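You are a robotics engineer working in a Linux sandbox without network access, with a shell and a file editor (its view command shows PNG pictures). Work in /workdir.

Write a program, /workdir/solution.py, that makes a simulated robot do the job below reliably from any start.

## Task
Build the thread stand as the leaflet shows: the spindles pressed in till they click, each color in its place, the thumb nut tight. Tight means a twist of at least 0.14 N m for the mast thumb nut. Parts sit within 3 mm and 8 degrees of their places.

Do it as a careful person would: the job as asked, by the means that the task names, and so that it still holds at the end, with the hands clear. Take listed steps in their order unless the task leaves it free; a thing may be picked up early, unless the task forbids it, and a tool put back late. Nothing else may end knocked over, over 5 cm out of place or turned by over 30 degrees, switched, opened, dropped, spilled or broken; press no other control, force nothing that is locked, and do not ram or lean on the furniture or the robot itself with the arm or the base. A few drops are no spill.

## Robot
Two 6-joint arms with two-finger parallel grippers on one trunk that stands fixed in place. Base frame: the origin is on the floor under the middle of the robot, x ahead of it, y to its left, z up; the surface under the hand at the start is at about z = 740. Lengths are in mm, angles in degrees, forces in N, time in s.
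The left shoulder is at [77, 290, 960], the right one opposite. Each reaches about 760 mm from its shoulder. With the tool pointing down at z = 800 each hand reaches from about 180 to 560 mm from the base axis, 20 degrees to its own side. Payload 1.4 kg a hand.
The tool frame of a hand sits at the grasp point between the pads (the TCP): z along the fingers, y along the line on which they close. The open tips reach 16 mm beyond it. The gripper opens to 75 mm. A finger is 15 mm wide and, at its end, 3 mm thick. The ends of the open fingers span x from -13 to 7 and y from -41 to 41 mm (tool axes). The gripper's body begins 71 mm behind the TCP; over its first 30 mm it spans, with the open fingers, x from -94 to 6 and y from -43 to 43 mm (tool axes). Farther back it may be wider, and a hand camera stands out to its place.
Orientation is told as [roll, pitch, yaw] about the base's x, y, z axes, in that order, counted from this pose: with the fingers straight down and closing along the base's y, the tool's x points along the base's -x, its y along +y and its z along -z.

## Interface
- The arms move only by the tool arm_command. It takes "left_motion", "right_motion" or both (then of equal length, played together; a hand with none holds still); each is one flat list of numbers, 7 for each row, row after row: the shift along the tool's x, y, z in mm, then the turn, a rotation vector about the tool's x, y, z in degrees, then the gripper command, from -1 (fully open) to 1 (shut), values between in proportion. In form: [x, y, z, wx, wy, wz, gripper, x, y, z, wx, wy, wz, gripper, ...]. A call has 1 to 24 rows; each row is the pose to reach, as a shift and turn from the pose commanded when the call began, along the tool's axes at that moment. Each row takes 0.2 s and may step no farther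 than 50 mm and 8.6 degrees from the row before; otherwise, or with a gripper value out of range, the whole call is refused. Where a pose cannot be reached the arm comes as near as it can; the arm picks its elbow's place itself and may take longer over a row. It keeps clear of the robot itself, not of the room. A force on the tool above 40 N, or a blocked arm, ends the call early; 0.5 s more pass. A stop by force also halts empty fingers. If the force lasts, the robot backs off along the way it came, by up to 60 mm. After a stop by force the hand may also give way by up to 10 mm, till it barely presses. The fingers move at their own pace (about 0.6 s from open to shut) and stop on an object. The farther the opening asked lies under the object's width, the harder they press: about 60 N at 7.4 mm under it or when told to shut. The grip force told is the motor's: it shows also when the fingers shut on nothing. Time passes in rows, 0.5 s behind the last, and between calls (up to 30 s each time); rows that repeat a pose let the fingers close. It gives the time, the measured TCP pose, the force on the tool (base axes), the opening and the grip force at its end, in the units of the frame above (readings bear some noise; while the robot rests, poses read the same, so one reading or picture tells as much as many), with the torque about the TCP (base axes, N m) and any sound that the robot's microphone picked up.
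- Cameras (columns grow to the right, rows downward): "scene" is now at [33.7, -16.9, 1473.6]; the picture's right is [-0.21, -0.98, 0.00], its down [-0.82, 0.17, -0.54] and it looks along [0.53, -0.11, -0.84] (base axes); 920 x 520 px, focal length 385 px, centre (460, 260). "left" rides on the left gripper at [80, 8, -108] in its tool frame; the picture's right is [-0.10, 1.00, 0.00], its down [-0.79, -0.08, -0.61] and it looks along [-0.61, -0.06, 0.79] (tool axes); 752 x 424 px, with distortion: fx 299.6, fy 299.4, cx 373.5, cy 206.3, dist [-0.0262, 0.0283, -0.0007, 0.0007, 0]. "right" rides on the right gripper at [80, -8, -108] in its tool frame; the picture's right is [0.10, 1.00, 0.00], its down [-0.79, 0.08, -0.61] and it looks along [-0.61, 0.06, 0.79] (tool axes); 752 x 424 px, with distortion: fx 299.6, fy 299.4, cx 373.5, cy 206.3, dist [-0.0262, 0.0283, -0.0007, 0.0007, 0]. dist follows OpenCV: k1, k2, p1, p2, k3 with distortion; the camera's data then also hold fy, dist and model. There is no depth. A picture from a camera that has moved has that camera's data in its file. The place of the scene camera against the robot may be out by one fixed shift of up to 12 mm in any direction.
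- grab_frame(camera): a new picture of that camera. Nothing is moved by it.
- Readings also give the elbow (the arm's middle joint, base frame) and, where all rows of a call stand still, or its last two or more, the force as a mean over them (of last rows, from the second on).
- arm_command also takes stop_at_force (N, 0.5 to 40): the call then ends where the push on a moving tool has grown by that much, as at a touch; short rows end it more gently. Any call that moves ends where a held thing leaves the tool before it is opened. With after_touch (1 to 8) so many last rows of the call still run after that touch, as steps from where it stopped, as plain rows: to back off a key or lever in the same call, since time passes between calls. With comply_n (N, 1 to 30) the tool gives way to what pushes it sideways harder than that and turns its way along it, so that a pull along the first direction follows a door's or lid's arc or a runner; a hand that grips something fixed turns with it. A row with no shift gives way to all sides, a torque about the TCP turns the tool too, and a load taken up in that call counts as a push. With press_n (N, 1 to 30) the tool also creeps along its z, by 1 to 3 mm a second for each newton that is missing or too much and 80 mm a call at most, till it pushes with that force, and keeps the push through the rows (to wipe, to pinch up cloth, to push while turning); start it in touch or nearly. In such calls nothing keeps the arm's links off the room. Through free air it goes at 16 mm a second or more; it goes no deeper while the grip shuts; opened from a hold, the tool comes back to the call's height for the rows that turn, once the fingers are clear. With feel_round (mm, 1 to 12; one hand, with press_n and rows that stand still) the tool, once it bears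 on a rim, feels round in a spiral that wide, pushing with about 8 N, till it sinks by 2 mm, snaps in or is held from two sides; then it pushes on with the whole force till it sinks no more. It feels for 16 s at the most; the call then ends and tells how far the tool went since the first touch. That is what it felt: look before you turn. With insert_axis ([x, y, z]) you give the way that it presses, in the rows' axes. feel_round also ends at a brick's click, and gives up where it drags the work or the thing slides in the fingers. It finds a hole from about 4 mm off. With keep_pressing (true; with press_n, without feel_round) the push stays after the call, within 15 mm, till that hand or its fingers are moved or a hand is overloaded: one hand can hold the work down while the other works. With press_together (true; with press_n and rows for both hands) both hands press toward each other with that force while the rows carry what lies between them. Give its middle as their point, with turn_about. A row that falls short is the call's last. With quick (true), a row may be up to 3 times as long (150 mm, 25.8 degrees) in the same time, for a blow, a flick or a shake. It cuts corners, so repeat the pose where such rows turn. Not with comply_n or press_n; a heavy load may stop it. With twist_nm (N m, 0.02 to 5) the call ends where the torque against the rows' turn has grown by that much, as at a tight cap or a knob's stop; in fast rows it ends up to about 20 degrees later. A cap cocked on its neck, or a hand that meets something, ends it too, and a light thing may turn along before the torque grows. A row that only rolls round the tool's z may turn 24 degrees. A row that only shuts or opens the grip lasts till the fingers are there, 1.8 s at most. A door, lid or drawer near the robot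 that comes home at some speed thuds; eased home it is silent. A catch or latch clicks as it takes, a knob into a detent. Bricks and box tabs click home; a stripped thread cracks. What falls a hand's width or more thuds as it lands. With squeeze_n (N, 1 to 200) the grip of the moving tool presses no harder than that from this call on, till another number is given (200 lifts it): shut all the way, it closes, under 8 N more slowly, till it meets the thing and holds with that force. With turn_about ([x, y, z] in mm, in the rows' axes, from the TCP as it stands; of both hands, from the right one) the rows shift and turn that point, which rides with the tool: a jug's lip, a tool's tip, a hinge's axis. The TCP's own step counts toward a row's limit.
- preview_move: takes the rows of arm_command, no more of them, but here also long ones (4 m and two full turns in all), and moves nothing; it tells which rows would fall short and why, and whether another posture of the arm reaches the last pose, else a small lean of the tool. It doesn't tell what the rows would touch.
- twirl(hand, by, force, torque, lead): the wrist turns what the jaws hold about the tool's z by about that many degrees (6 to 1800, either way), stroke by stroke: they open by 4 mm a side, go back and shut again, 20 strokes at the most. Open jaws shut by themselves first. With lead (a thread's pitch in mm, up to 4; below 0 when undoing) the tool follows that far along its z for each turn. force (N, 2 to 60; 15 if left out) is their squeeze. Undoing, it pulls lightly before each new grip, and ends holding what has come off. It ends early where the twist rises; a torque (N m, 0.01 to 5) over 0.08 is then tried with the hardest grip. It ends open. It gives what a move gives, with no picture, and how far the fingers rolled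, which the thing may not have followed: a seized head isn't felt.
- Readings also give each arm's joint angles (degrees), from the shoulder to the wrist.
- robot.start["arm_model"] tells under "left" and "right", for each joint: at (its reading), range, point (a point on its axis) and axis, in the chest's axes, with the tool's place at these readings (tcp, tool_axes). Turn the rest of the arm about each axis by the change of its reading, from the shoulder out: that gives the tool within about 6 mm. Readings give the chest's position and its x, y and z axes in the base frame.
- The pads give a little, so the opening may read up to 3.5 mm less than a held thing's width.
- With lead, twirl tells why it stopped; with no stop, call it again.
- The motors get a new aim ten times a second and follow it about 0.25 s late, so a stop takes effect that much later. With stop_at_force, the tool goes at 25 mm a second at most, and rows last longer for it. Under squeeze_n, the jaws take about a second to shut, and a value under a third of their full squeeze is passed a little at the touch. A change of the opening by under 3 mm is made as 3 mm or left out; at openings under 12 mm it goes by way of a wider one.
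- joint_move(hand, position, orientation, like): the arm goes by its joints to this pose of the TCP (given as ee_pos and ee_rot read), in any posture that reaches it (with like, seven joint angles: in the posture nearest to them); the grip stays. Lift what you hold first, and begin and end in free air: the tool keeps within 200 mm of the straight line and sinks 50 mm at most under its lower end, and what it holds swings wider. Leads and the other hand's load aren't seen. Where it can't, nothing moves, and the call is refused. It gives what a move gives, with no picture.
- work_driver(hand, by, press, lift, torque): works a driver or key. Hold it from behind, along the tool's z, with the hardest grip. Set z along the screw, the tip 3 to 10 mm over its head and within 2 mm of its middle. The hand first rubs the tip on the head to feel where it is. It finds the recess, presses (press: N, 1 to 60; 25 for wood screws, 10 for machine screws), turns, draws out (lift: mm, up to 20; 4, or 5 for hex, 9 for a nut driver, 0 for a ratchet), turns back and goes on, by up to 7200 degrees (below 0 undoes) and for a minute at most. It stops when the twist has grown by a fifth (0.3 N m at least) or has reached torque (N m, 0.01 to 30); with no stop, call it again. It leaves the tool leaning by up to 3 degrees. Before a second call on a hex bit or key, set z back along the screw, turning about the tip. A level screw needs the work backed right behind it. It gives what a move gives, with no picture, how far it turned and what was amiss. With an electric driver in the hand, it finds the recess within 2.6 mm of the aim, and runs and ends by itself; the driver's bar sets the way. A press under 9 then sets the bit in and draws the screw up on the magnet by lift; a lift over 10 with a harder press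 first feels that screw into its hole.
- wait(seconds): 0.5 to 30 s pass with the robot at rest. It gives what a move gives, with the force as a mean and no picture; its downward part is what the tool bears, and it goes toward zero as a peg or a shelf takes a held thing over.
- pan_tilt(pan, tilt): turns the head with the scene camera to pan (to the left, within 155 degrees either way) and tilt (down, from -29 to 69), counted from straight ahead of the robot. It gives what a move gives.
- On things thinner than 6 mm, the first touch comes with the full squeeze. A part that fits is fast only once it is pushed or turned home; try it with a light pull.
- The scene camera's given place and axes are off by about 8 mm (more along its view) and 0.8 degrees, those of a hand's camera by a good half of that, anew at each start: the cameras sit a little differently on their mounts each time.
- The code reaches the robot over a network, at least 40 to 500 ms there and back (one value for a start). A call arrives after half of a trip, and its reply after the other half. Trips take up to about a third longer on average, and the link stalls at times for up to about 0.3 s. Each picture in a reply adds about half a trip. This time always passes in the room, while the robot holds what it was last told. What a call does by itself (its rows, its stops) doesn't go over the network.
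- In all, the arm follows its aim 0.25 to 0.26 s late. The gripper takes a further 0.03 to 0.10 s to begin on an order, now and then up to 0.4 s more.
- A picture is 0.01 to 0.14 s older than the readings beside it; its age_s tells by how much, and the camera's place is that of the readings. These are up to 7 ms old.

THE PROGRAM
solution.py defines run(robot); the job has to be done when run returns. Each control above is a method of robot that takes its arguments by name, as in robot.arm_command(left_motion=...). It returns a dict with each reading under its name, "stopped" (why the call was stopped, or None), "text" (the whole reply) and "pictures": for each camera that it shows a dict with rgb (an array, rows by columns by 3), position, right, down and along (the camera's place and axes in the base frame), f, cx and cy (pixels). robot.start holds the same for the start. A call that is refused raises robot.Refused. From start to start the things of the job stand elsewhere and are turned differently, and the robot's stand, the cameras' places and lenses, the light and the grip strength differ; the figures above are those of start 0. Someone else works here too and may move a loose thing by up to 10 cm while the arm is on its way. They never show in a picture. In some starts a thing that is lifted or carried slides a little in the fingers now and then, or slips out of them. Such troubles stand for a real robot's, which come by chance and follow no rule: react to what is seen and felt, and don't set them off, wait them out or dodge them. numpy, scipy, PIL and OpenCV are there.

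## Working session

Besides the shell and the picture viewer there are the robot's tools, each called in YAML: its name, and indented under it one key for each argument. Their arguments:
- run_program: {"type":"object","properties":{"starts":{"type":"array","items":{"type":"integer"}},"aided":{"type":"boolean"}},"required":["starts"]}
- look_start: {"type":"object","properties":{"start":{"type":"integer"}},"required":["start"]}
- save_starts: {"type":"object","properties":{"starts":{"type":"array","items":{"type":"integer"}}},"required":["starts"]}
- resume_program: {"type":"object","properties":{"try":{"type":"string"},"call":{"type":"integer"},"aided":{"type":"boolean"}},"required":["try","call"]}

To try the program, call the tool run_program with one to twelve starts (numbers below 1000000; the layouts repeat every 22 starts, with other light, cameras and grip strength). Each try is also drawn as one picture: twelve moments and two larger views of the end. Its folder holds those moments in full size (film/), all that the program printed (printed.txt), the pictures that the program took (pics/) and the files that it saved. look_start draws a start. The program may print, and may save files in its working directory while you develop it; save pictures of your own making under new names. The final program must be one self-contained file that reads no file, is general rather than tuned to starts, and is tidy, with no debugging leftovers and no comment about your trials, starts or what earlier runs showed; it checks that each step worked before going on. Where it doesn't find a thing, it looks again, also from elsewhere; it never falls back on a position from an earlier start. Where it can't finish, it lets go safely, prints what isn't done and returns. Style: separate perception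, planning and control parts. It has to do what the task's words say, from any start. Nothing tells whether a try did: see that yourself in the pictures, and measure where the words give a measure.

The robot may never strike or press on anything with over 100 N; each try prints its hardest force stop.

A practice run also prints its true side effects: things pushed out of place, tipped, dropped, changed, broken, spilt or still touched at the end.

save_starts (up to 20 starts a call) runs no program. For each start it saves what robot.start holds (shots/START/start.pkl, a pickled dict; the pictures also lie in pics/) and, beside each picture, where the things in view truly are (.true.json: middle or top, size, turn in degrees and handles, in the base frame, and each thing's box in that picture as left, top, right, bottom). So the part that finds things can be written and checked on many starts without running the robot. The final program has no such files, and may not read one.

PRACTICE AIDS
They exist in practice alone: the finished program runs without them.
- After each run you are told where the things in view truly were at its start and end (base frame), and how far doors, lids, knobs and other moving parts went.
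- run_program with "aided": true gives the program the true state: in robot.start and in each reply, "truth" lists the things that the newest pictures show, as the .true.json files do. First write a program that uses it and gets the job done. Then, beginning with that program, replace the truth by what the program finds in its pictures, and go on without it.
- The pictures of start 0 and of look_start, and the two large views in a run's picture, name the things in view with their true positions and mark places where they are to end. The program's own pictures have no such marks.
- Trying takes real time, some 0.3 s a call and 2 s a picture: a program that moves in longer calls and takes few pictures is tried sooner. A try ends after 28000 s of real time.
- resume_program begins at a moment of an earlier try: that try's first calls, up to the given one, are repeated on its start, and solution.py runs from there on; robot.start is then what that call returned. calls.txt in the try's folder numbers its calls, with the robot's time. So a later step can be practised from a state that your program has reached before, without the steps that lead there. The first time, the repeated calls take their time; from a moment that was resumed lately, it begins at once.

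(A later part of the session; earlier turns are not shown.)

```bash
cd /workdir; cat solution.py; cat dev/solution_dev.py; cat dev/inject.py; cat dev/sm.sh dev/lg.sh dev/rs.sh; cat dev/build.py
```

```text
import sys;sys.path[:0]=['/workdir/src','/workdir/dev']
import inject
def run(robot): inject.run_with(robot,{'spindle':3,'bobbin':1},inject.spindles)
import sys;sys.path[:0]=['/workdir/src','/workdir/dev']
import n_job,tracing,traceback
def run(robot):
    try: n_job.run(tracing.Spy(robot))
    except Exception: tracing.log(traceback.format_exc());print(traceback.format_exc())
    finally: tracing.log('END',tracing.STATE['clock']);tracing.save()
"drops parts on purpose, to try the recovery"
import sys;sys.path[:0]=['/workdir/src','/workdir/dev']
import n_job,tracing,traceback
from n_job import *
def install(drops,seed):
    rng=np.random.default_rng(seed);follow=Arm.follow
    def dropping(self,route):
        p=self.held
        if p and drops.get(p.kind.name,0)>0 and sys._getframe(2).f_code.co_name=='carry_over' and not getattr(p,'dropped',0):
            drops[p.kind.name]-=1;p.dropped=1
            route=[self.chain.nearest(self.aim),*route[1:]]
            qs=np.concatenate([np.linspace(a,b,int(norm(b-a)/2)+2)[:-1] for a,b in zip(route,route[1:])]+[[route[-1]]]);k=int(rng.uniform(.05,.95)*len(qs))
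            self.play(self.chain.forward(qs[:k+1])[0])
            tracing.log('INJECT drop',p.name,p.middle.round())
            self.grip=float(1-2*(self.opening+5)/75);rest=np.r_[qs[k:k+4],[qs[min(k+3,len(qs)-1)]]*2];aims=self.chain.forward(rest)[0]
            self._send(inverse(self.aim)@aims);self.aim=aims[-1]
            self.close(20)
            tracing.log('INJECT failed to drop')
            return follow(self,[route[0],route[-1]])
        return follow(self,route)
    Arm.follow=dropping
def run_with(robot,drops,body):
    install(drops,int(abs(robot.start['left_ee_pos'][0]*10+robot.start['right_ee_pos'][1]*1000)))
    job=Job(tracing.Spy(robot));w=job.world;job.to_do+=['x']*9
    try: body(job,w,job.get_ready());print('done')
    except Exception as e: tracing.log(traceback.format_exc());print('FAILED',repr(e))
    finally: job.finish();tracing.log('END',tracing.STATE['clock']);tracing.save()
def spindles(job,w,c):
    job.awkward=[];job.fit(SPINDLE,[Place(s) for s in SPINDLE_SEATS]);job.fit(BOBBIN,[Place(BOBBIN_SEAT)])
def tall(job,w,c):
    job.awkward=[];mast,=job.fit(MAST,[Place(MAST_SEAT)]);bar,=job.fit(BAR,[Place(at(0,0,MAST_SHOULDER),mast)]);nut,=(p for p in w.parts if p.kind is NUT)
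    job.persist(job.install,nut,Place(at(0,0,BAR_THICKNESS+THREAD_START),bar))
#!/bin/bash
# sm.sh NNN : summary of a batch
for d in /workdir/runs/$1_start*; do
echo "== $(basename $d): $(tail -1 $d/log.txt | cut -c1-40) | steps $(grep -c STEP $d/log.txt) taps $(grep -c ' bear' $d/log.txt) rubs $(grep -c ' rub ' $d/log.txt) staged $(grep -c set_down $d/log.txt) | $(cat $d/printed.txt | tail -3 | cut -c1-200)"
grep "MISHAP\|moved?\|thud\|crack\|Error" $d/log.txt | sed 's/  */ /g; s/; the commanded pose is now the measured one//' | cut -c1-${2:-150} | head -${3:-8}
done
#!/bin/bash
# lg.sh [run-glob] [grep -v pattern]
d=$(ls -d /workdir/runs/${1:-*} | tail -1); sed 's/  */ /g; s/\[ /[/g; s/ \]/]/g' $d/log.txt | grep -v "${2:-zzzz}" | cut -c1-${3:-200}
#!/bin/bash
# rs.sh run call upto : solution.py continues from a checkpoint
cat > /workdir/solution.py <<F
import sys;sys.path[:0]=['/workdir/src','/workdir/dev']
import n_job,tracing
def run(robot): tracing.resumed(robot,'/workdir/runs/$1/cp_$2.pkl',lambda job,w: tracing.cont(job,w,'$3'))
F
"joins src/ into one self-contained file: build.py [out]"
import sys,glob,re,ast
HEAD='''"""Builds the thread stand as its leaflet shows.

The file goes from geometry and models through perception and planning to control; the job itself comes last.
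"""
'''
imports,bodies=set(),[]
for f in sorted(glob.glob('/workdir/src/*.py')):
    lines=[]
    for l in open(f).read().split('\n'):
        if re.match(r'(from|import) ',l):
            if not re.match(r'from ([a-z]_\w+|tracing) import',l): imports.add(l)
        elif not re.match(r'\s*trace\(',l): lines.append(l)
    bodies.append('\n'.join(lines).strip('\n'))
froms={}
for l in imports:
    if l.startswith('from'): m,n=re.match(r'from (\S+) import (.*)',l).groups();froms.setdefault(m,set()).update(n.split(', '))
every=sorted(l for l in imports if l.startswith('import'))+[f"from {m} import {', '.join(sorted(n))}" for m,n in sorted(froms.items())]
std=[l for l in every if not re.search('numpy|scipy|cv2',l)]
text=HEAD+'\n'+'\n'.join(std)+'\n\n'+'\n'.join(l for l in every if l not in std)+'\n\n'+'\n\n\n'.join(bodies)+'\n'
tree=ast.parse(text);names=[n.name for n in tree.body if isinstance(n,(ast.FunctionDef,ast.ClassDef))]
assert len(names)==len(set(names)),[n for n in names if names.count(n)>1]
defs=[n.name for n in ast.walk(tree) if isinstance(n,(ast.FunctionDef,ast.ClassDef))]+re.findall(r'^([A-Z_]+) =',text,re.M)
print('unused:',[n for n in set(defs) if not n.startswith('__') and n!='run' and len(re.findall(r'\b'+n+r'\b',text))<2])
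assert 'trace' not in text
open(sys.argv[1] if len(sys.argv)>1 else '/workdir/solution.py','w').write(text);print(text.count('\n'),'lines; longest',max(map(len,text.split('\n'))))
```

```bash
cd /workdir; cat src/n_job.py src/l_finding.py
```

```text
import numpy as np
from m_fitting_in import *
from tracing import trace

# ======================================================================== the job

ATTEMPTS = 9


class Job:
    """Builds the stand in the leaflet's order, and keeps a list of what is still to do."""

    def __init__(self, robot):
        self.link, self.world = Link(robot), World()
        self.world.arms = [Arm(self.link, "left"), Arm(self.link, "right")]
        self.to_do = ["bobbin", "mast", "spindles", "cone holders", "cones", "guide bar", "thumb nut"]
        self.awkward = []

    def run(self):
        world = self.world
        colours = self.get_ready()
        self.fit(BOBBIN, [Place(BOBBIN_SEAT)])
        mast, = self.fit(MAST, [Place(MAST_SEAT)])
        spindles = self.fit(SPINDLE, [Place(seat) for seat in SPINDLE_SEATS])
        holders = self.fit(HOLDER, [Place(at(0, 0, COLLAR), spindle) for spindle in spindles])
        self.fit(CONE, [Place(at(0, 0, FLANGE), holder) for holder in holders], colours)
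        bar, = self.fit(BAR, [Place(at(0, 0, MAST_SHOULDER), mast)])
        nut, = (part for part in world.parts if part.kind is NUT)
        self.persist(self.fasten, nut, Place(at(0, 0, BAR_THICKNESS + THREAD_START), bar))
        if abs(world.skew_of(bar) - 0.5) > 2.5:
            self.persist(centre_bar, world, bar, min(world.skew_of(bar) + 5, 0.5))
        self.to_do = [f"check of the {part.name}" for part in self.persist(unseen_parts, world)]
        if self.to_do:
            raise Mishap("not all parts show in their places")

    def get_ready(self):
        """Finds everything. Gives the cones' colours from left to right."""
        world = self.world
        for arm in world.arms:
            arm.jump(parking_reading(arm))
        colours = survey_room(self.link, world)
        loose = [*(Part(CONE, colour=colour) for colour in colours), Part(NUT), *(Part(HOLDER) for _ in range(3)), Part(BOBBIN)]
        world.parts = [Part(MAST, MAST_ON_BEARERS, 1.0), Part(BAR, BAR_ON_BEARERS, 1.0),
                       *(Part(SPINDLE, seat, 1.0) for seat in RACK_SEATS), *loose]
        view = clear_view(world)
        find_stand(world, view)
        spot_parts(world, view)
        for arm in world.arms:
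            self.persist(calibrate, world, arm)
        for part in sorted(world.placed(), key=lambda part: -part.middle[1]):
            if part.doubt > 2 and not self.persist(locate, world, part):
                part.lose()
        for part in loose:
            self.persist(make_sure_of, world, part)
        stand = [(shape, world.base @ T) for shape, T in FINISHED_STAND]
        self.awkward = [part for part in loose if part.kind is not BOBBIN and not stays_handy(world, part, stand)]
        trace("step", self, "ready")
        return colours

    def persist(self, action, *arguments):
        """Does the action, putting things right and trying again where it goes wrong."""
        for attempt in range(ATTEMPTS):
            try:
                if attempt:
                    self.recover(attempt)
                return action(*arguments)
            except (Mishap, ValueError) as mishap:  # a fit or a plan with nothing to go on raises the latter
                trace("mishap", self, mishap)
                last = mishap
        raise last

    def recover(self, attempt):
        """Draws the hands back and looks for the stand; a held part is put down if it has slid, else every other time."""
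        world = self.world
        for arm in world.arms:
            withdraw(world, arm)
        find_stand(world, clear_view(world))
        for arm in world.arms:
            if arm.held and (attempt % 2 == 0 or arm.has_slid):
                put_aside(world, arm, is_urgent=attempt > 2)

    def fit(self, kind, places, colours=None):
        """Puts a part of the kind at each of the places. Gives the parts."""
        parts = []
        for place, colour in zip(places, colours or [None] * len(places)):
            candidates = [part for part in self.world.parts if part.kind is kind and part.colour == colour and not part.place]
            part = min(candidates, key=lambda part: (part not in self.awkward, part.T is None, -part.whereabouts[1]))
            self.awkward = [other for other in self.awkward if other is not part and not self.persist(self.move_aside, other)]
            self.persist(self.install, part, place)
            parts.append(part)
            trace("step", self, part.name)
        self.to_do.pop(0)
        return parts

    def move_aside(self, part):
        """Moves a part to a free spot if a hand can get at it. Tells whether it could."""
        world = self.world
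        if world.holder_of(part):
            put_aside(world, world.holder_of(part))
            return True
        take_stock(world)
        bring_within_reach(world, part)
        transfer = plan_staging(world, part)
        trace("plan", part, transfer)
        if transfer:
            take(world, part, transfer)
            set_down(world, transfer.arm, transfer.goal)
        return transfer is not None

    def fetch(self, part, place):
        """Gets the part into a hand that can bring it to its place, by way of free spots if need be."""
        world = self.world
        for _ in range(5):
            bring_within_reach(world, part)
            goal, rise = world.pose_of(place), part.kind.entry + HOVER
            transfer = plan_transfer(world, part, goal, rise + 10)
            trace("plan", part, transfer)
            if transfer is None:
                self.make_room(part)
                continue
            is_threaded = norm(place_of(part.T - goal)[:2]) < 5
            take(world, part, transfer, rise - height_over(goal, part.T) if is_threaded else LIFT)
            if transfer.final:
                return
            set_down(world, transfer.arm, transfer.goal)
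        raise Mishap(f"no hand can bring the {part.name} to its place")

    def make_room(self, part):
        neighbours = [other for other in self.world.placed(part) if other.kind.round and not other.place
                      and other.kind is not SPINDLE and norm(other.middle - part.middle) < 120]
        if not any(self.move_aside(other) for other in sorted(neighbours, key=lambda other: norm(other.middle - part.middle))):
            part.dead_ends.append(part.middle)
            part.lose()
            raise Mishap(f"no hand can get at the {part.name}")

    def install(self, part, place):
        world = self.world
        if not world.holder_of(part):
            view = take_stock(world, part)
            if is_found_in_place(world, part, place):
                return world.seat(part, place)
            if part.T is not None and part.level and seems_moved(view, part):
                part.doubt = 12.0
            self.fetch(part, place)
        arm = world.holder_of(part)
        put_in(world, arm, place)
        if not sits_in_place(world, [arm, other_arm(world, arm)], part, place):
            raise Mishap(f"the {part.name} doesn't sit in its place")
        world.seat(part, place)

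    def fasten(self, nut, place):
        """Sets the nut on its thread, runs it down, and tightens it on the bar once that stands square."""
        world, bar = self.world, place.host
        if not nut.place:
            self.install(nut, place)
            trace("step", self, "nut on")
        screwing = Screwing(world, nut)
        screwing.approach()
        screwing.run_down(1.0)
        if abs(world.skew_of(bar) - 1) > 1.5:
            screwing.leave()
            centre_bar(world, bar, 1.5)
            screwing.approach()
        trace("step", self, "run down")
        screwing.tighten()
        screwing.leave()

    def finish(self):
        """Puts down what is still held, and takes the hands away."""
        for arm in self.world.arms:
            try:
                withdraw(self.world, arm)
                if arm.held:
                    put_aside(self.world, arm)
                park(self.world, arm)
            except Exception as trouble:
                print(f"The {arm.name} hand couldn't be cleared: {trouble}.")


def run(robot):
    job = Job(robot)
    try:
        job.run()
        print("The thread stand is built.")
    except Exception as trouble:
        trace("mishap", job, trouble)
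        print(f"Stopped: {trouble}. Not done: {', '.join(job.to_do)}.")
    job.finish()
from contextlib import suppress
import numpy as np
from k_handling import *
from tracing import trace

# ======================================================================== control: looking for things

HEAD_POSES = ((0, 55), (18, 48), (-18, 48), (0, 42), (0, 65))


def survey_room(link, world):
    """Finds the board, the base and what stands about, and reads the leaflet. Gives the cones' colours in their order."""
    for pan, tilt in HEAD_POSES:
        link.call("pan_tilt", pan=pan, tilt=tilt)
        view = link.view("scene")
        board = find_board(view)
        leaflet = board and read_leaflet(view.at(board[1]))
        if leaflet:
            break
    else:
        raise Mishap("the parts board and the leaflet don't show")
    (robot_base, camera), (colours, sheet) = board, leaflet
    for arm in world.arms:
        arm.calibration = Calibration(arm.chain, robot_base, arm.posture)
        arm.update()
    world.head = Head(link, camera)
    world.fixtures = [(TRUNK, robot_base), (BEYOND_TABLE, np.eye(4))]
    world.clutter = [(shape, np.eye(4)) for shape in (sheet, *Survey(view.at(camera), world).clutter())]
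    return colours


def free_arms(world):
    return [arm for arm in world.arms if not arm.held]


def clear_view(world):
    """A picture from the head with the free arms out of the way."""
    for arm in free_arms(world):
        park(world, arm)
    return world.head.view()


def find_stand(world, view):
    """Follows the base to where the head's picture shows it, if it has moved. Tells whether it shows."""
    T = find_base(view, world)
    if T is not None and (np.abs(difference(T, world.base)) > (2.5, 2.5, 2.5, 1.5, 1.5, 1.5)).any():
        world.move_base(T)
    return T is not None


def calibrate(world, arm):
    """Finds where the hand's camera sits and how the arm's readings are off, by looking at the base."""
    mount, good_looks = None, 0
    for x, y, elevation, distance in ((0, 0, 60, 290), (0, 60, 40, 225), (30, 130, 70, 225), (0, 0, 45, 360), (0, 40, 70, 290)):
        if post_lookout(world, [arm], apply(world.base, (x, y * arm.side, 10)), elevation=elevation, distance=distance):
            if mount is None:
                mount = find_camera_mount(arm.link.view(arm.name), arm.side, arm.opening)
                arm.mount = arm.mount if mount is None else mount
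            good_looks += see_stand(world, arm)
        if good_looks == 3:
            return park(world, arm)
    raise Mishap(f"the {arm.name} hand's camera doesn't show the base")


def locate(world, part):
    """Takes a close look at a part whose place is roughly known, and more from elsewhere if in doubt.

    Tells whether it is there.
    """
    recognition = Recognition(world, part)
    for _ in range(3):
        sights = [part.middle - view.eye for view in recognition.views]
        arm = post_lookout(world, free_arms(world), part.middle, subjects=[part], sights=sights)
        if arm is None:
            break
        recognition.add(placed_view(world, arm))
        if recognition.is_sure:
            part.T, part.level, part.doubt = recognition.best.T, recognition.best.is_level, 2.0
            return True
        if recognition.is_hopeless:
            break
    return False


def leads(world, part):
    """Rough poses at which a lost part may lie: by what is new to the head's camera, by all it shows, then by the hands'."""
    view, last = clear_view(world), part.lost_at
    if part.backdrop:
        yield from Survey(view, world, part.backdrop).spots(part)[:3]
    yield from Survey(view, world).spots(part)[:3]
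    targets = np.array([(0, 0, 0), (140, 0, 0), (-170, 0, 0), *zip(*grid((-120, 120), (-200, 200), 0)), (-40, 380, 0), (-40, -380, 0)])
    for target in [last * (1, 1, 0), *targets[np.argsort(norm(targets - last))]]:
        arm = post_lookout(world, free_arms(world), target * 1.0, distance=290.0)
        if arm:
            yield from Survey(placed_view(world, arm), world).spots(part)[:2]


def search_for(world, part):
    """Looks all over the table for a part that isn't where it was thought to be."""
    part.lose()
    tried = 2 * part.dead_ends
    for T in leads(world, part):
        middle = apply(T, part.shape.middle)
        if sum(norm(middle - other) < 10 + part.shape.radius / 3 for other in tried) < 1 + (len(tried) > 8):
            tried.append(middle)
            part.suspect(T)
            if locate(world, part):
                return
            part.T = None
    raise Mishap(f"the {part.name} doesn't show anywhere")


def spot_parts(world, view):
    """Gives each part that has no pose yet a rough one, by the head's picture."""
    survey = Survey(view, world)
    for part in world.parts:
        part.backdrop = Snapshot(view)
        if part.T is None:
            part.suspect(next(iter(survey.spots(part)), None))


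def make_sure_of(world, part):
    if part.T is None or part.doubt > 2 and not locate(world, part):
        search_for(world, part)


def bring_within_reach(world, part):
    """Makes sure where the part lies, and draws it nearer while it is too far out for a good grip."""
    make_sure_of(world, part)
    for _ in range(3):
        plan = is_far_out(world, part) and plan_drag(world, part)
        if not plan:
            break
        drag(world, part, *plan)
        make_sure_of(world, part)


def take_stock(world, *without):
    """Looks over the table from the head, and finds again what has been moved."""
    view = clear_view(world)
    if not find_stand(world, view) and not (post_lookout(world, world.arms[:1], place_of(world.base), distance=290.0)
                                            and see_stand(world, world.arms[0])):
        raise Mishap("the base doesn't show")
    loose = world.placed(*world.seated, *without)
    for part in loose:
        if seems_moved(view, part):
            trace("note", "moved?", part.name)
            part.doubt = 12.0
    for part in loose:
        with suppress(Mishap):
            make_sure_of(world, part)
            part.backdrop = Snapshot(view)
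    return view


def is_found_in_place(world, part, place):
    """Whether a part that was last known to be close to its place sits in it, by a good look from both hands."""
    target = apply(world.pose_of(place), part.shape.middle)
    if norm((part.whereabouts - target)[:2]) > 30:
        return False
    arms, sights = [], []
    for arm in world.arms:
        if post_lookout(world, [arm], target, subjects=[part, place.host], sights=sights, elevation=40.0):
            arms.append(arm)
            sights.append(target - place_of(arm.tool @ arm.mount))
    return sits_in_place(world, arms, part, place)


def unseen_parts(world):
    """The seated parts that don't show in their places from any side, but for those that the cones cover."""
    unseen = [part for part in world.seated if part.kind not in (SPINDLE, HOLDER)]
    for arm, height in ((arm, height) for height in (60, 160, 10) for arm in world.arms):
        target = apply(world.base, (20, 30 * arm.side, height))
        if unseen and post_lookout(world, [arm], target, subjects=world.seated, elevation=35.0, distance=225.0):
            shown = seen_in_place(world, arm)
            unseen = [part for part in unseen if part not in shown]
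            park(world, arm)
    return unseen
```

```bash
cd /workdir; cat src/k_handling.py src/m_fitting_in.py
```

```text
from contextlib import suppress
import numpy as np
from a_geometry import *
from c_things import *
from f_world import *
from g_planning import *
from h_control import *
from j_sight import *
from tracing import trace

# ======================================================================== control: handling the parts

HOVER = 7.0


def parking_reading(arm):
    return tool_pose((220, 430 * arm.side, 1010), 25 * arm.side)


def travel(world, arm, T):
    posture = arm.postures_for(T)
    route = arm.chain.slack(posture) > -1 and plan_route(arm, world, posture)
    if not route:
        raise Mishap(f"the {arm.name} arm has no free way")
    arm.follow(route)


def park(world, arm):
    if norm(place_of(arm.reading) - place_of(parking_reading(arm))) > 20:
        travel(world, arm, arm.calibration.true_pose(parking_reading(arm)))


def other_arm(world, arm):
    return next(other for other in world.arms if other is not arm)


def post_lookout(world, arms, target, **wishes):
    """Sends the arm that is best placed for it to look at the target. Gives that arm, or None."""
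    plans = [plan for arm in arms for plan in plan_lookout(arm, world, target, **wishes)]
    for cost, arm, tool in sorted(plans, key=lambda plan: plan[0])[:30:3]:
        route = plan_route(arm, world, arm.postures_for(tool))
        trace("lookout", arm, cost, tool, route)
        if route:
            arm.follow(route)
            return arm
    return None


def rock_flat(arm, grip):
    """Rocks the fingers on a bar that they hold by its corners, pressing it on its support, till it lies flat on the pads."""
    for angle in (4, 7, 10):
        if arm.opening > grip.width + 1:
            turns = np.outer(angle * np.sin(np.linspace(0, 2 * np.pi, 13)), arm.aim[:3, 1])
            arm.must_play(np.r_[arm.loaded(nudged(arm.aim, np.c_[0 * turns, turns]), -4 * Z), [arm.aim]])
            trace("note", "rocked", angle, arm.opening)


def take(world, part, transfer, rise=LIFT):
    """Grips the part as planned and lifts it."""
    arm, grip, planned = transfer.arm, transfer.grip, part.middle
    park(world, other_arm(world, arm))
    arm.release_opening = opening_for(part.kind, grip)
    arm.open_to(arm.release_opening)
    travel(world, arm, backed(part.T @ transfer.tool_on_part, BACK_OFF))
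    for distance in (18, 3):
        if not see_lying(world, arm, part) or norm(part.middle - planned) > 14:
            part.doubt = 12.0
            arm.glide(backed(arm.tool, 30))
            raise Mishap(f"the {part.name} isn't where it was")
        arm.glide(backed(part.T @ transfer.tool_on_part, distance), pace=5.0)
    tool = part.T @ transfer.tool_on_part
    arm.settle(tool, across=1.0, along=1.2)
    arm.close(part.kind.squeeze)
    trace("closed", arm, part, tool)
    if grip.twist:
        rock_flat(arm, grip)
    if not grip.fits(arm.opening):
        part.doubt = 8.0
        part.shunned.append(grip)
        arm.open_to(arm.release_opening)
        arm.glide(backed(tool, BACK_OFF))
        raise Mishap(f"the fingers missed the {part.name}")
    off = difference(inverse(arm.tool) @ tool, np.eye(4)) * (1, 0, 1, 0, 1, 0)
    arm.hold(part, nudged(np.eye(4), off) @ inverse(grip.holding))
    arm.shift(rise * Z, pace=5.0)
    if transfer.final:
        see_held(world, arm)
        check_grip(arm)


def drag(world, part, arm, tool, way):
    """Sets the shut fingertips on top of the part and draws it along its support."""
    planned = part.middle
    trace("drag", part, arm, tool, way)
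    park(world, other_arm(world, arm))
    arm.open_to(FULL_OPENING / 2)
    travel(world, arm, shifted(tool, LIFT * Z))
    if not see_lying(world, arm, part) or norm(part.middle - planned) > 8:
        part.doubt = 12.0
        raise Mishap(f"the {part.name} isn't where it was")
    tool = shifted(tool, part.middle - planned)
    arm.close(10)
    arm.glide(shifted(tool, 5 * Z), pace=5.0)
    arm.settle(shifted(tool, 4 * Z), across=1.0, along=2.0)
    start = shifted(arm.aim, -5 * Z)
    shifts = np.outer(np.r_[0, 0, 0, eased(norm(way) / 4), 1], way @ axes_of(arm.calibration.robot_base))
    forces = -2.0 * np.outer(np.minimum(np.arange(len(shifts)) / 2, 1), Z)
    arm.must_play(arm.loaded(shifted(start, shifts), forces))
    trace("slid", arm, shifted(tool, way))
    arm.glide(shifted(arm.tool, LIFT * Z), pace=5.0)
    arm.open_to(FULL_OPENING / 2)
    part.suspect(shifted(part.T, way))


def check_grip(arm):
    if arm.has_slid:
        raise Mishap(f"the {arm.held.name} has slid in the fingers")


def let_go(arm):
    """Opens the fingers round what they hold, and backs off."""
    arm.relax()
    arm.held = None
    arm.open_to(arm.release_opening)
    arm.glide(backed(arm.tool, BACK_OFF), pace=6.0)


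def height_over(goal, T):
    return (place_of(T) - place_of(goal)) @ axis_of(goal)


def raised(goal, height):
    return shifted(goal, height * axis_of(goal))


def carry_over(world, arm, goal, rise):
    """Brings the held part to rise mm over the goal, turned as suits the arm."""
    goal = plan_placing(arm, world, goal, rise)
    if goal is None:
        raise Mishap(f"the {arm.held.name} lies badly in the hand")
    travel(world, arm, raised(goal, rise) @ inverse(arm.in_hand))


def set_down(world, arm, goal):
    """Puts the held part down on a level support."""
    part = arm.held
    goal = plan_placing(arm, world, goal, LIFT)
    if goal is None:
        raise Mishap(f"the {part.name} lies badly in the hand")
    travel(world, arm, shifted(goal, LIFT * Z) @ inverse(arm.in_hand))
    with suppress(Mishap):
        see_held(world, arm)
    goal = part.kind.like(goal, part.T)
    arm.glide(shifted(goal, HOVER * Z) @ inverse(arm.in_hand), pace=5.0)
    arm.settle(shifted(goal, 5 * Z), across=2.0)
    arm.shift(-9 * Z, pace=2.0)
    let_go(arm)
    part.doubt = 8.0
    trace("set_down", part)


def put_aside(world, arm, is_urgent=True):
    """Puts the held part down at a free spot. Unless that is urgent, it is kept if it can't be laid at rest."""
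    goal = plan_parting(arm, world, is_urgent)
    if goal is not None:
        set_down(world, arm, goal)
    elif is_urgent:
        raise Mishap(f"the {arm.held.name} can't be put down")


def withdraw(world, arm):
    """Takes the hand, and what it holds, clear of whatever it is near."""
    solids = [(BASE, world.base), (BOARD, np.eye(4)), (TABLE_TOP, np.eye(4)), *world.occluders(arm.held)]

    def room(shape, T):
        return min(shape.gaps(T[None], *solid)[0] for solid in solids)

    if arm.held:
        rise = next((rise for rise in range(0, 90, 5) if room(arm.held.shape, shifted(arm.held.T, rise * Z)) > 5), 0)
        if rise:
            arm.glide(shifted(arm.tool, rise * Z), pace=4.0)
    elif room(arm.shape, arm.tool) < 10:
        arm.open_to(max(arm.opening, arm.release_opening))
        arm.glide(backed(arm.tool, BACK_OFF), pace=6.0)
import numpy as np
from l_finding import *
from tracing import trace

# ======================================================================== control: putting the parts together

SNUG, TIGHT = 0.11, 0.2  # N m


def measure_held(world, arm, place, looks, is_posted):
    """Corrects where the held part is over its place, by its hand's camera and by the other's from up to so many sides."""
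    part, helper = arm.held, other_arm(world, arm)
    foot = apply(world.pose_of(place), (part.kind.entry + HOVER + part.shape.bounds[0][2]) * Z)
    sighting, tried = HeldSighting(world, arm), [foot - place_of(arm.tool @ arm.mount)]
    for look in range(looks):
        if look or not is_posted:
            is_moved = post_lookout(world, [helper], foot, subjects=[part, place.host], sights=tried, elevation=35.0, distance=180.0)
            if look and not is_moved:
                break
        sighting.add_side_view(helper)
        tried = [*sighting.sights, foot - sighting.views[-1].eye]
        if sighting.doubt < 0.55:
            break
    sighting.conclude()
    check_grip(arm)
    trace("note", "measured", len(sighting.views), len(sighting.sights), round(sighting.doubt, 2))
    if looks > 1 and not sighting.sights:
        raise Mishap("the stand isn't where it was")


def line_up(world, arm, place):
    """Sets the held part right over its place. Gives the pose that it is to go down to."""
    part, hover, goal = arm.held, arm.held.kind.entry + HOVER, world.pose_of(place)
    if norm(place_of(part.T - raised(goal, hover))) > 15:
        carry_over(world, arm, goal, hover + 10)
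    for attempt in range(4):
        measure_held(world, arm, place, 3 if attempt else 1, attempt > 0)
        goal = part.kind.like(world.pose_of(place), part.T)
        miss = difference(raised(goal, hover), part.T)
        trace("line_up", arm, part, miss, "")
        arm.settle(raised(goal, hover))
        if attempt and norm(miss[:2]) < 3.5 and norm(miss[3:]) < 2.5:
            break
    return goal


def holding_at(arm, goal, height):
    """The tool's pose when the held part is so high over the goal."""
    return raised(goal, height) @ inverse(arm.in_hand)


def rubbing(arm, aim, force, radius, rounds):
    """Aims that press the held part down where this aim has it, and lead it round that place."""
    count = 8 * rounds + 1
    outward = np.minimum(np.linspace(0.6, 1, count), np.arange(count)[::-1])[:, None] * heading(45.0 * np.arange(count))
    return arm.loaded(shifted(aim, radius * outward), force * (0.4 * outward - Z))


def tap_in(arm, goal, entry):
    """Lowers the held part onto an opening, in the middle and then round it, till it goes in. Else it lifts it off."""
    kind = arm.held.kind
    if height_over(goal, arm.lead) < entry - 2.5:
        return True
    arm.settle(raised(goal, entry + HOVER))
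    spots = [np.zeros(3)] * 3 + list(1.1 * heading(np.arange(5) * 144)) + list(2.2 * heading(30 + np.arange(7) * 154))
    way = (place_of(raised(goal, entry - 1.5)) - place_of(arm.lead)) * (0.7, 0.7, 1)
    touching = nudged(arm.aim, difference(arm.calibration.reading_for(shifted(arm.tool, way)), arm.reading))
    above = arm.aim
    for tap, spot in enumerate(spots):
        descent = nudged(above, np.outer(eased(norm(place_of(touching - above)) / 3), difference(touching, above)))
        pressing = arm.loaded(touching, -kind.touch * np.outer((0.35, 0.7, 1), Z))
        arm.must_play(np.r_[[above], descent, pressing, rubbing(arm, touching, kind.touch, 1.0, min(tap, 1))])
        trace("bear", arm, goal)
        if height_over(goal, arm.lead) < entry - 2.5:
            return True
        landed = place_of(arm.lead) - place_of(raised(goal, height_over(goal, arm.lead)))
        touching = shifted(touching, 0.8 * (spot - landed))
        above = shifted(touching, 6 * Z)
    arm.glide(holding_at(arm, goal, kind.entry + HOVER), pace=3.0)
    return False


def slide_home(arm, goal):
    """Lowers a part that has entered till it sits. Tells whether it does, by the arm's readings."""
    arm.glide(holding_at(arm, goal, -1.5), pace=6.0)
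    trace("slid", arm, goal)
    for firmness in (1.0, 1.5, 2.0, 2.5):
        height = height_over(goal, arm.lead)
        if height < 1.5:
            break
        centre = arm.calibration.reading_for(holding_at(arm, goal, height - 1))
        arm.must_play(rubbing(arm, centre, firmness * arm.held.kind.touch, firmness, 2))
        trace("rub", arm, goal)
    return height_over(goal, arm.lead) < 3.0 and norm(place_of(arm.lead - goal)[:2]) < 4


def is_well_in(world, arm, place):
    """Whether the cameras show the held part so far in its place that it is safer let go than drawn out."""
    arm.relax()
    measure_held(world, arm, place, 1, True)
    miss = difference(arm.held.T, world.pose_of(place))
    trace("note", "well in?", miss)
    return norm(miss[:2]) < 4 and miss[2] < 0.6 * arm.held.kind.entries[-1]


def click_in(arm, goal):
    """Pushes the held part down its axis, harder each time, till it clicks. Tells whether it went home."""
    shares = np.r_[eased(7), 1, 1, 1, 1 - eased(4)]
    for force in (24, 30, 35):
        arm.link.heard.clear()
        stopped = arm.play(arm.loaded(arm.reading, -np.outer(np.maximum(shares * force, 3), axis_of(goal))))
        trace("pressed", arm, goal, stopped)
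        if any("snap" in sound or "click" in sound for sound in arm.link.heard):
            return True
    return abs(height_over(goal, arm.lead)) < 1.5


def put_in(world, arm, place):
    """Fits the held part to its place and lets go. A cone's wide mouth needs no feeling for."""
    part = arm.held
    for _ in range(2):
        goal = line_up(world, arm, place)
        world.base_was_touched()
        if part.kind is CONE or all(tap_in(arm, goal, entry) for entry in part.kind.entries):
            break
    else:
        raise Mishap(f"the {part.name} doesn't go in")
    if part.kind is SPINDLE and not click_in(arm, goal):
        raise Mishap("the spindle doesn't click")
    if part.kind is not SPINDLE and not (slide_home(arm, goal) or is_well_in(world, arm, place)):
        raise Mishap(f"the {part.name} sticks on its way in")
    let_go(arm)
    part.level, part.doubt = False, 12.0


def centre_bar(world, bar, skew):
    """Turns the bar within its play to this skew from the base, by shutting two fingers on one of its wires."""
    goal = pose(turn_about(Z, skew) @ axes_of(world.base), place_of(bar.T))
    plan = plan_pinch(world, bar, goal)
    if plan is None:
        raise Mishap("no hand can get at the guide bar's wires")
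    arm, tool = plan
    park(world, other_arm(world, arm))
    arm.open_to(PINCH_OPENING)
    travel(world, arm, backed(tool, BACK_OFF))
    for distance in (20, 0):
        see_stand(world, arm)
        tool = shifted(tool, place_of(bar.T) - place_of(goal))
        goal = pose(axes_of(goal), place_of(bar.T))
        arm.glide(backed(tool, distance), pace=5.0)
    arm.settle(tool, across=0.8, along=3.0)
    arm.close(20)
    arm.open_to(PINCH_OPENING)
    arm.glide(backed(tool, BACK_OFF), pace=6.0)
    see_stand(world, arm)
    trace("note", "bar", world.skew_of(bar))


class Screwing:
    """Turns the nut on its thread, stroke by stroke."""

    OPENING = 42.0

    def __init__(self, world, nut):
        self.world, self.nut, self.bar = world, nut, nut.place.host
        plan = plan_strokes(world, nut)
        if plan is None:
            raise Mishap("no hand can turn the thumb nut")
        self.arm, self.grip, self.first, self.last = plan
        self.angle = self.halfway = (self.first + self.last) / 2

    def _tools(self, angles):
        return pose(turn_about(Z, angles), place_of(self.nut.T)) @ self.grip.holding

    @property
    def gap(self):
        return height_over(self.bar.T, self.nut.T) - BAR_THICKNESS

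    def look(self):
        """Corrects where the nut is; from halfway through a stroke if the bar hides it from here."""
        if see_stand(self.world, self.arm, self.nut):
            self.nut.place.offset = at(0, 0, BAR_THICKNESS + self.gap)
            trace("gap", self)
        elif self.angle != self.halfway:
            angle = self.angle
            self.swing(self.halfway)
            self.look()
            self.swing(angle)
        else:
            self.world.unseat(self.nut)
            raise Mishap("the thumb nut doesn't show on the mast")

    def approach(self):
        """Brings the open fingers round the nut halfway through a stroke, where the arm has most room, and turns them back."""
        park(self.world, other_arm(self.world, self.arm))
        self.arm.open_to(self.OPENING)
        travel(self.world, self.arm, backed(self._tools(self.halfway), BACK_OFF))
        for distance in (20, 0):
            self.look()
            self.arm.glide(backed(self._tools(self.halfway), distance), pace=5.0)
        self.swing((self.halfway + self.first) / 2)
        self.look()
        self.swing(self.first)

    def swing(self, angle):
        angles = self.angle + (angle - self.angle) * eased(abs(angle - self.angle) / 6)
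        self.arm.must_play(self.arm.calibration.reading_for(self._tools(angles)))
        self.angle = angle

    def leave(self):
        self.swing(self.halfway)
        self.arm.glide(backed(self.arm.tool, BACK_OFF), pace=6.0)

    def stroke(self, squeeze, torque, span):
        """Grips the nut, turns it by span degrees at most and goes back.

        Gives the angle at which it resisted with the torque; infinity if it didn't.
        """
        arm, start = self.arm, self._tools(self.first)
        arm.settle(start, across=1.5, along=1.5, tries=3)
        angles = self.first + max(self.last - self.first, -span) * eased(13.3)
        aims = arm.calibration.reading_for(self._tools(angles))
        has_resisted = arm.close_and_twist(squeeze, aims, torque)
        trace("stroke", self, squeeze, has_resisted)
        if not self.grip.fits(arm.opening):
            raise Mishap("the fingers missed the thumb nut")
        reached = norm(difference(aims, arm.reading)[:, 3:]).argmin()
        arm.open_to(self.OPENING, aims[reached::-1])
        return self.first - angles[reached] if has_resisted else np.inf

    def run_down(self, gap):
        """Spins the nut with a light grip till it is within gap mm of the bar, or resists."""
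        for _ in range(14):
            self.look()
            strokes = int(np.clip((self.gap - gap) / 0.5, 1, 4))
            if self.gap < gap or any(self.stroke(20, SNUG, 120) < 120 for _ in range(strokes)) and self.gap < 1.5:
                return
        raise Mishap("the thumb nut doesn't go down its thread")

    def tighten(self):
        """Turns the nut home, then on in short strokes till it stands fast against well over the twist that is asked for."""
        for _ in range(10):
            if self.stroke(20, SNUG, 120) < 120:
                break
            self.look()
        for squeeze in (32, 32, 32, 38, 38, 44, 44, 50, 50, 60):
            self.look()
            if self.stroke(squeeze, TIGHT, 25) < 9:
                return self.look()
        raise Mishap("the thumb nut doesn't get tight")
```

```bash
cd /workdir; cat src/i_survey.py src/f_world.py
```

```text
from itertools import permutations
import cv2
import numpy as np
from a_geometry import *
from c_things import *
from d_fitting import *
from e_calibration import *
from f_world import *
from tracing import trace

# ======================================================================== perception: surveying the table

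BOARD_HEIGHT = 751.0  # in the robot's frame
ZONE = (-290, 310), (-580, 550)  # the table round the board


def shade(rgb):
    return np.log(rgb + 3).mean(-1)


def tint(rgb):
    return -np.diff(np.log(rgb + 3), axis=-1)


def is_green(rgb):
    red_green, green_blue = np.moveaxis(tint(rgb), -1, 0)
    greenness = green_blue - red_green
    return (greenness - np.median(greenness) > 0.12) & (red_green < -0.04)


def is_wood(rgb):
    tints = tint(rgb)
    return norm(tints - np.median(tints, (0, 1)) - (0.12, 0.28)) < 0.16


def ramp(values, low, high):
    return np.clip((values - low) / (high - low), 0, 1)


def is_tinted(rgb, colour):
    return ramp(norm(tint(rgb) - TINTS[colour]) / {None: 0.17, "purple": 0.35}.get(colour, 0.45), 1.5, 0.7)


def likeness(part, rgb, ground):
    """How well colours suit the part (0 to 1), given the colour of the ground beside them."""
    darkest, lightest = part.kind.shades
    relative = shade(rgb) - shade(ground)
    return is_tinted(rgb, part.colour) * ramp(relative, darkest - 0.2, darkest) * ramp(relative, lightest + 0.3, lightest)


def disc(radius):
    return cv2.getStructuringElement(cv2.MORPH_ELLIPSE, (2 * int(radius) + 1,) * 2)


def shows_colour(view, part, T):
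    """Whether the part's colour can be seen: the bobbin's thread is hidden from near its axis."""
    return part.kind is not BOBBIN or abs(axis_of(T) @ unit(place_of(T) - view.eye)) < 0.87


def colour_match(view, part, T, others):
    """How well the picture has the part's colour where the part would show at T: about 1 if it is there, else 0."""
    nearer = [(shape, where) for shape, where in others if norm(apply(where, shape.middle) - view.eye) < norm(place_of(T) - view.eye)]
    free = ~np.any([view.blocked, *(view.silhouette(*other) for other in nearer)], 0)
    shown = view.silhouette(part.shape, T)
    inside, around = free & (shown > 0), free & (cv2.dilate(shown, disc(14)) > cv2.dilate(shown, disc(4)))
    if inside.sum() < 20 or around.sum() < 20:
        return 0.0
    if part.kind is BOBBIN:
        return is_tinted(view.rgb[inside], "purple").mean() / 0.15
    return likeness(part, view.rgb[inside], np.median(view.rgb[around], 0)).mean() / 0.8


class Snapshot:
    """As much of a view as it takes to tell later what has changed."""

    def __init__(self, view):
        self.rgb, self.blocked = np.uint8(view.rgb), view.blocked


def changes(view, earlier):
    """For each pixel, how surely something else shows there than in an earlier picture from the same place (0 to 1)."""
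    now, then = (np.log(cv2.GaussianBlur(np.float32(each.rgb), (0, 0), 0.8) + 10) for each in (view, earlier))
    lighting = cv2.medianBlur(np.uint8(np.clip(128.5 + 200 * (now - then), 0, 255)), 61)
    now -= (np.float32(lighting) - 128) / 200
    excess = [np.maximum(a - cv2.dilate(b, None), cv2.erode(b, None) - a) for a, b in ((now, then), (then, now))]
    return ramp(np.max(excess, (0, 3)), 0.04, 0.14) * ((view.blocked | earlier.blocked) == 0)


def seems_moved(view, part):
    """Whether the head's picture has changed where the part lay."""
    shown = view.silhouette(part.shape, part.T) > view.blocked
    return part.backdrop is not None and shown.any() and changes(view, part.backdrop)[shown].mean() > 0.25


def patches(mask, count=12):
    """The rows and columns of the largest connected patches."""
    _, labels, stats, _ = cv2.connectedComponentsWithStats(np.uint8(mask))
    return [np.nonzero(labels == i) for i in 1 + np.argsort(-stats[1:, cv2.CC_STAT_AREA])[:count]]


class Map:
    """A picture laid out flat on a level, as if seen from straight above."""

    STEP = 2.0

    def __init__(self, view, xs, ys, level=0.0):
        self.view = view
        self.points = np.stack(np.meshgrid(np.arange(*xs, self.STEP), np.arange(*ys, self.STEP), level, indexing="ij"), -1)[:, :, 0]
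        self.pixels = view.project(self.points).astype(np.float32)
        self.rgb = self.warp(cv2.GaussianBlur(view.rgb, (0, 0), 0.6))

    def warp(self, image):
        return cv2.remap(np.float32(image), self.pixels, None, cv2.INTER_LINEAR)

    def plates(self, has_colour, length, width):
        """The poses of patches of about this size, with y along their length."""
        for patch in patches(cv2.morphologyEx(np.uint8(has_colour(self.rgb)), cv2.MORPH_OPEN, disc(width / 70))):
            middle, sides, angle = cv2.minAreaRect(np.float32(self.points[patch][:, :2]))
            if 0.65 < max(sides) / length < 1.3 and 0.5 < min(sides) / width < 1.5:
                yield pose(turn_about(Z, (angle + 90 * (sides[0] > sides[1]) + 90) % 180 - 90), (*middle, 0))


class Survey(Map):
    """A map of what stands out from the bare table, board and base, and, given an earlier picture, is new since then."""

    def __init__(self, view, world, earlier=None):
        super().__init__(view, *ZONE)
        self.world, self.ground = world, np.zeros_like(self.rgb)
        edge, seen = BOARD_PLAN.distance(self.points), self.warp(view.blocked == 0) > 0.99
        base = self.warp(view.silhouette(BASE, world.base, grow=1)) > 0
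        for region, core in ((edge <= 0, (edge < -4) & ~base), (edge > 0, (edge > 14) & ~base), (base, base)):
            if (core & seen).sum() > 50:
                self.ground[region] = self._typical(core & seen)[region]
        lighter, recoloured = shade(self.rgb) - shade(self.ground), norm(tint(self.rgb) - tint(self.ground))
        contrast = np.hypot(np.where(base, 0, lighter) / 0.22, recoloured / 0.16)
        self.novelty = ramp(contrast, 0.3, 1.0)
        self.nearness = np.exp(-(edge.clip(0) / 220) ** 2)
        self.counts = seen & ((edge < -3) | (edge > 9) | (lighter > 0) | (contrast > 4))
        if earlier:
            self.novelty = ramp(np.hypot(lighter / 0.22, recoloured / 0.16), 0.3, 1.0) * self.warp(changes(view, earlier))
            self.counts = seen

    def _typical(self, mask):
        """The usual colour round each place, by the places in the mask."""
        weights = np.float32(mask & (norm(tint(self.rgb) - tint(np.median(self.rgb[mask], 0))) < 0.15))[..., None] + 1e-6
        smooth = cv2.blur(self.rgb * weights, (41, 41)) / cv2.blur(weights, (41, 41))[..., None]
        return np.float32(cv2.medianBlur(np.uint8(np.where(weights > 0.5, self.rgb, smooth).clip(0, 255)), 37))

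    def clutter(self):
        """Shapes round the large coloured things that lie beside the board."""
        coloured = (norm(tint(self.rgb)) > 0.55) & (BOARD_PLAN.distance(self.points) > 6)
        shapes = []
        for patch in patches(cv2.morphologyEx(np.uint8(coloured), cv2.MORPH_OPEN, disc(17))):
            points = self.view.on_level(self.pixels[patch], TABLE + 20)[:, :2]
            rim = cv2.approxPolyDP(cv2.convexHull(np.float32(points)), 3, True)[:, 0]
            rings = ((rim, 0), (rim, 20), (rim + 22 * unit(points.mean(0) - rim), 55))
            shapes.append(Shape().hull([(*point, TABLE + z) for ring, z in rings for point in ring]))
        return shapes

    def spots(self, part, count=8):
        """Rough poses at which the part seems to lie among the things that are known, the likeliest first."""
        known = [(RACK, np.eye(4)), (BEARERS, np.eye(4)), *self.world.occluders(part), *self.world.clutter,
                 *self.world.fixtures]
        covered = self.warp(np.any([self.view.silhouette(*thing, grow=1) for thing in known], 0)) > 0
        weights = np.float32(self.counts & ~covered)
        evidence = np.float32(self.novelty * likeness(part, self.rgb, self.ground) * weights)
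        rests, scores = part.kind.usual_rests(), []
        for rest in rests:
            inner = self._footprint(part.shape, rest)
            outer = cv2.dilate(inner, disc(9)) - cv2.dilate(inner, disc(3))
            inside, outside = (cv2.filter2D(evidence, -1, kernel) / (cv2.filter2D(weights, -1, kernel) + 0.25 * kernel.sum())
                               for kernel in (inner, outer))
            scores.append(inside - outside)
        best, which, spots = np.max(scores, 0) * self.nearness, np.argmax(scores, 0), []
        while len(spots) < count and best.max() > 0.08:
            cell = np.unravel_index(best.argmax(), best.shape)
            rest, level = rests[which[cell]], self.world.level_at(self.points[cell])
            middle = self.view.on_level(self.pixels[cell], level + apply(rest, part.shape.middle)[2])
            sharpness, T = self._outlined(part, shifted(rest, (*middle[:2], level)), known)
            spots.append((best[cell] * sharpness, T))
            best[norm(self.points - self.points[cell]) < part.shape.radius / 2 + 18] = 0
        return best_of(spots, count)

    def _footprint(self, shape, T):
        reach = int(shape.radius / self.STEP) + 10
        kernel = np.zeros((2 * reach + 1,) * 2, np.float32)
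        for corners in shape.corners:
            cv2.fillConvexPoly(kernel, cv2.convexHull(np.int32(np.rint(apply(T, corners)[:, 1::-1] / self.STEP + reach))), 1)
        return kernel

    def _outlined(self, part, T, known):
        """How well the part's edges match the picture near T, and the pose at which they do so best."""
        freedom = Freedom(apply(T, part.shape.middle), scatter((10, 10, 0), 0))
        reach = (6 + part.shape.radius / 4) * self.view.scale(freedom.pivot)
        score, twists = search(self.view, [Body(part.shape, T, freedom)], {}, freedom, reach, known, 1.5)
        return score, displaced(T, [freedom], twists)


def find_board(view):
    """The poses of the robot and of the head's camera in the world's frame, from a picture of that camera; or None."""
    bodies = [Body(BOARD, np.eye(4)), Body(MAST.shape, MAST_ON_BEARERS), Body(BAR.shape, BAR_ON_BEARERS),
              *(Body(SPINDLE.shape, seat) for seat in RACK_SEATS)]
    for plate in Map(view, (200, 900), (-650, 650), BOARD_HEIGHT).plates(is_wood, np.ptp(BOARD_Y), np.ptp(BOARD_X)):
        seen = view.at(inverse(plate @ at(-np.mean(BOARD_X), 0, BOARD_HEIGHT)) @ view.camera)
        seen.freedoms = [Freedom(np.zeros(3), scatter(10, (0.8, 0.8, 1.5)))]
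        fit = anchor(seen, bodies, [])
        trace("note", "board", fit.support())
        if fit.support() > 0.4:
            camera = displaced(seen.camera, seen.freedoms, fit.twists)
            R = turn_about(Z, bearing((camera @ inverse(view.camera))[:3, 0]))
            return pose(R, (*(place_of(camera) - R @ view.eye)[:2], -BOARD_HEIGHT)), camera
    return None


def find_base(view, world):
    """The base's pose by a picture from a camera whose pose is known, however the base was moved; or None."""
    guesses = [world.base] + [shifted(plate, support_level(place_of(plate)) * Z) @ pose(turn_about(Z, angle))
                              for plate in Map(view, *ZONE, 14.0).plates(is_green, 220, 113) for angle in (0, 180)
                              if norm(place_of(plate - world.base)) < 200]
    fits = []
    for guess in guesses:
        for angle in (0, -5, 5):
            freedom = Freedom(place_of(guess), scatter((12, 12, 0), (0, 0, 5)))
            bodies = [Body(BASE, guess, freedom)]
            bodies += [Body(part.shape, guess @ inverse(world.base) @ part.T, freedom) for part in world.seated]
            others = world.occluders(*world.seated)
            start = search(view, bodies, {freedom: np.r_[np.zeros(5), angle]}, freedom, 25 * view.scale(freedom.pivot), others)[1]
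            fit = Fit([view], bodies, start, others, (3, 2, 1, 0.6), 2.0)
            fits.append((fit.support(), fit.support(), fit.pose(bodies[0])))
    support, T = best_of(fits, 1)[0]
    trace("note", "base", support, difference(T, np.eye(4)))
    return T if support > 0.5 else None


def read_leaflet(view):
    """The cones' colours from left to right in the leaflet's picture from above, and a shape round the leaflet; or None."""
    flat = Map(view, (BOARD_X[1], 600), ZONE[1], TABLE)
    for patch in patches(cv2.morphologyEx(np.uint8(is_green(flat.rgb)), cv2.MORPH_CLOSE, disc(2)), 4):
        (near, right), (far, left) = np.percentile(flat.points[patch][:, :2], (1, 99), axis=0)
        if not (90 < left - right < 220 and far - near > 40):
            continue
        along, across = (flat.points[..., 0] - near) / (far - near), (left - flat.points[..., 1]) / (left - right)
        thirds = [tint(flat.rgb[(np.abs(along - 0.27) < 0.23) & (np.abs(across - middle) < 0.11)]) for middle in (0.17, 0.5, 0.83)]
        scores = [(sum(np.percentile(third @ unit(TINTS[colour]), 85) for third, colour in zip(thirds, order)), order)
                  for order in permutations(COLOURS)]
        (runner_up, _), (best, order) = sorted(scores)[-2:]
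        trace("note", "leaflet", order, best, runner_up, near, left)
        if best > runner_up + 0.25:
            sheet = [(near + x, y, TABLE + z) for x, z in ((-29, 0), (60, 300), (140, 0)) for y in (right - 50, left + 270)]
            return order, Shape().hull(sheet)
    return None
import numpy as np
from a_geometry import *
from c_things import *
from d_fitting import *

# ======================================================================== what is known of the room


class Mishap(Exception):
    """Something didn't go as planned."""


class Part:
    """One part of the kit. T is its pose, None while it is lost; doubt says within how many mm that is known.

    A part lies level if its height and tilt follow from its support. It has a place once it sits on the stand.
    Grips that have failed on it are shunned. backdrop is the head's latest picture with the part where it was known to be.
    """

    def __init__(self, kind, T=None, doubt=12.0, colour=None):
        self.kind, self.shape, self.T, self.doubt, self.colour = kind, kind.shape, T, doubt, colour
        self.name = f"{colour} {kind.name}" if colour else kind.name
        self.level, self.place, self.shunned = True, None, []
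        self.backdrop, self.lost_at, self.dead_ends = None, np.zeros(3), []

    def lose(self):
        self.T, self.lost_at = None, self.whereabouts

    def suspect(self, T):
        """Takes the part to lie roughly at T."""
        self.T, self.level, self.doubt = T, True, 12.0

    @property
    def whereabouts(self):
        return self.lost_at if self.T is None else self.middle

    @property
    def middle(self):
        return apply(self.T, self.shape.middle)


class Place:
    """Where a part belongs: at an offset from the part that carries it, or from the base."""

    def __init__(self, offset, host=None):
        self.offset, self.host = offset, host


class World:
    def __init__(self):
        self.base, self.base_covariance = np.eye(4), scatter((0.3, 0.3, 0), (0, 0, 0.1))
        self.parts, self.seated, self.arms, self.clutter, self.fixtures = [], [], [], [], []
        self.head = None

    def base_was_touched(self):
        self.base_covariance = self.base_covariance + scatter((1.5, 1.5, 0), (0, 0, 0.7))

    def move_base(self, T):
        for part in self.seated:
            part.T = T @ inverse(self.base) @ part.T
        self.base, self.base_covariance = T, scatter((3, 3, 0), (0, 0, 1.5))

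    @property
    def bars(self):
        """The guide bar, once it sits on the mast."""
        return [part for part in self.seated if part.kind is BAR]

    def skew_of(self, part):
        return difference(part.T, self.base)[5]

    def level_at(self, point):
        """The height of what a loose part would come to rest on from here."""
        for bar in self.bars:
            x, y, z = apply(inverse(bar.T), point)
            if abs(x) < 20 and abs(y) < 90 and z > 0:
                return bar.T[2, 3] + BAR_THICKNESS
        x, y, _ = apply(inverse(self.base), point)
        on_base = abs(x) < 56 and abs(y) < 110
        return self.base[2, 3] + (18.0 if x < 18 else 9.7) if on_base else support_level(point)

    def seat(self, part, place):
        part.T, part.place, part.doubt = self.pose_of(place), place, 1.0
        self.seated.append(part)

    def unseat(self, part):
        part.place, part.doubt = None, 12.0
        self.seated.remove(part)

    def pose_of(self, place):
        return (place.host.T if place.host else self.base) @ place.offset

    def placed(self, *without):
        return [part for part in self.parts if part.T is not None and part not in without]

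    def holder_of(self, part):
        return next((arm for arm in self.arms if arm.held is part), None)

    def occluders(self, *without):
        return [(part.shape, part.T) for part in self.placed(*without)]

    def grippers(self, *without):
        return [(gripper_shape(round(arm.opening)), arm.tool) for arm in self.arms if arm not in without]

    def supports(self):
        return [(TABLE_TOP, np.eye(4)), (BOARD, np.eye(4)), (BEARERS, np.eye(4))]

    def obstacles(self, *without):
        """Shapes, their poses, and how much extra room to leave them."""
        return ([(BASE, self.base, 0.0)] + [(*thing, 0.0) for thing in self.clutter + self.fixtures]
                + [(part.shape, part.T, part.doubt) for part in self.placed(*without)]
                + [(*body, 12.0) for arm in self.arms if arm not in without for body in arm.bodies])
```

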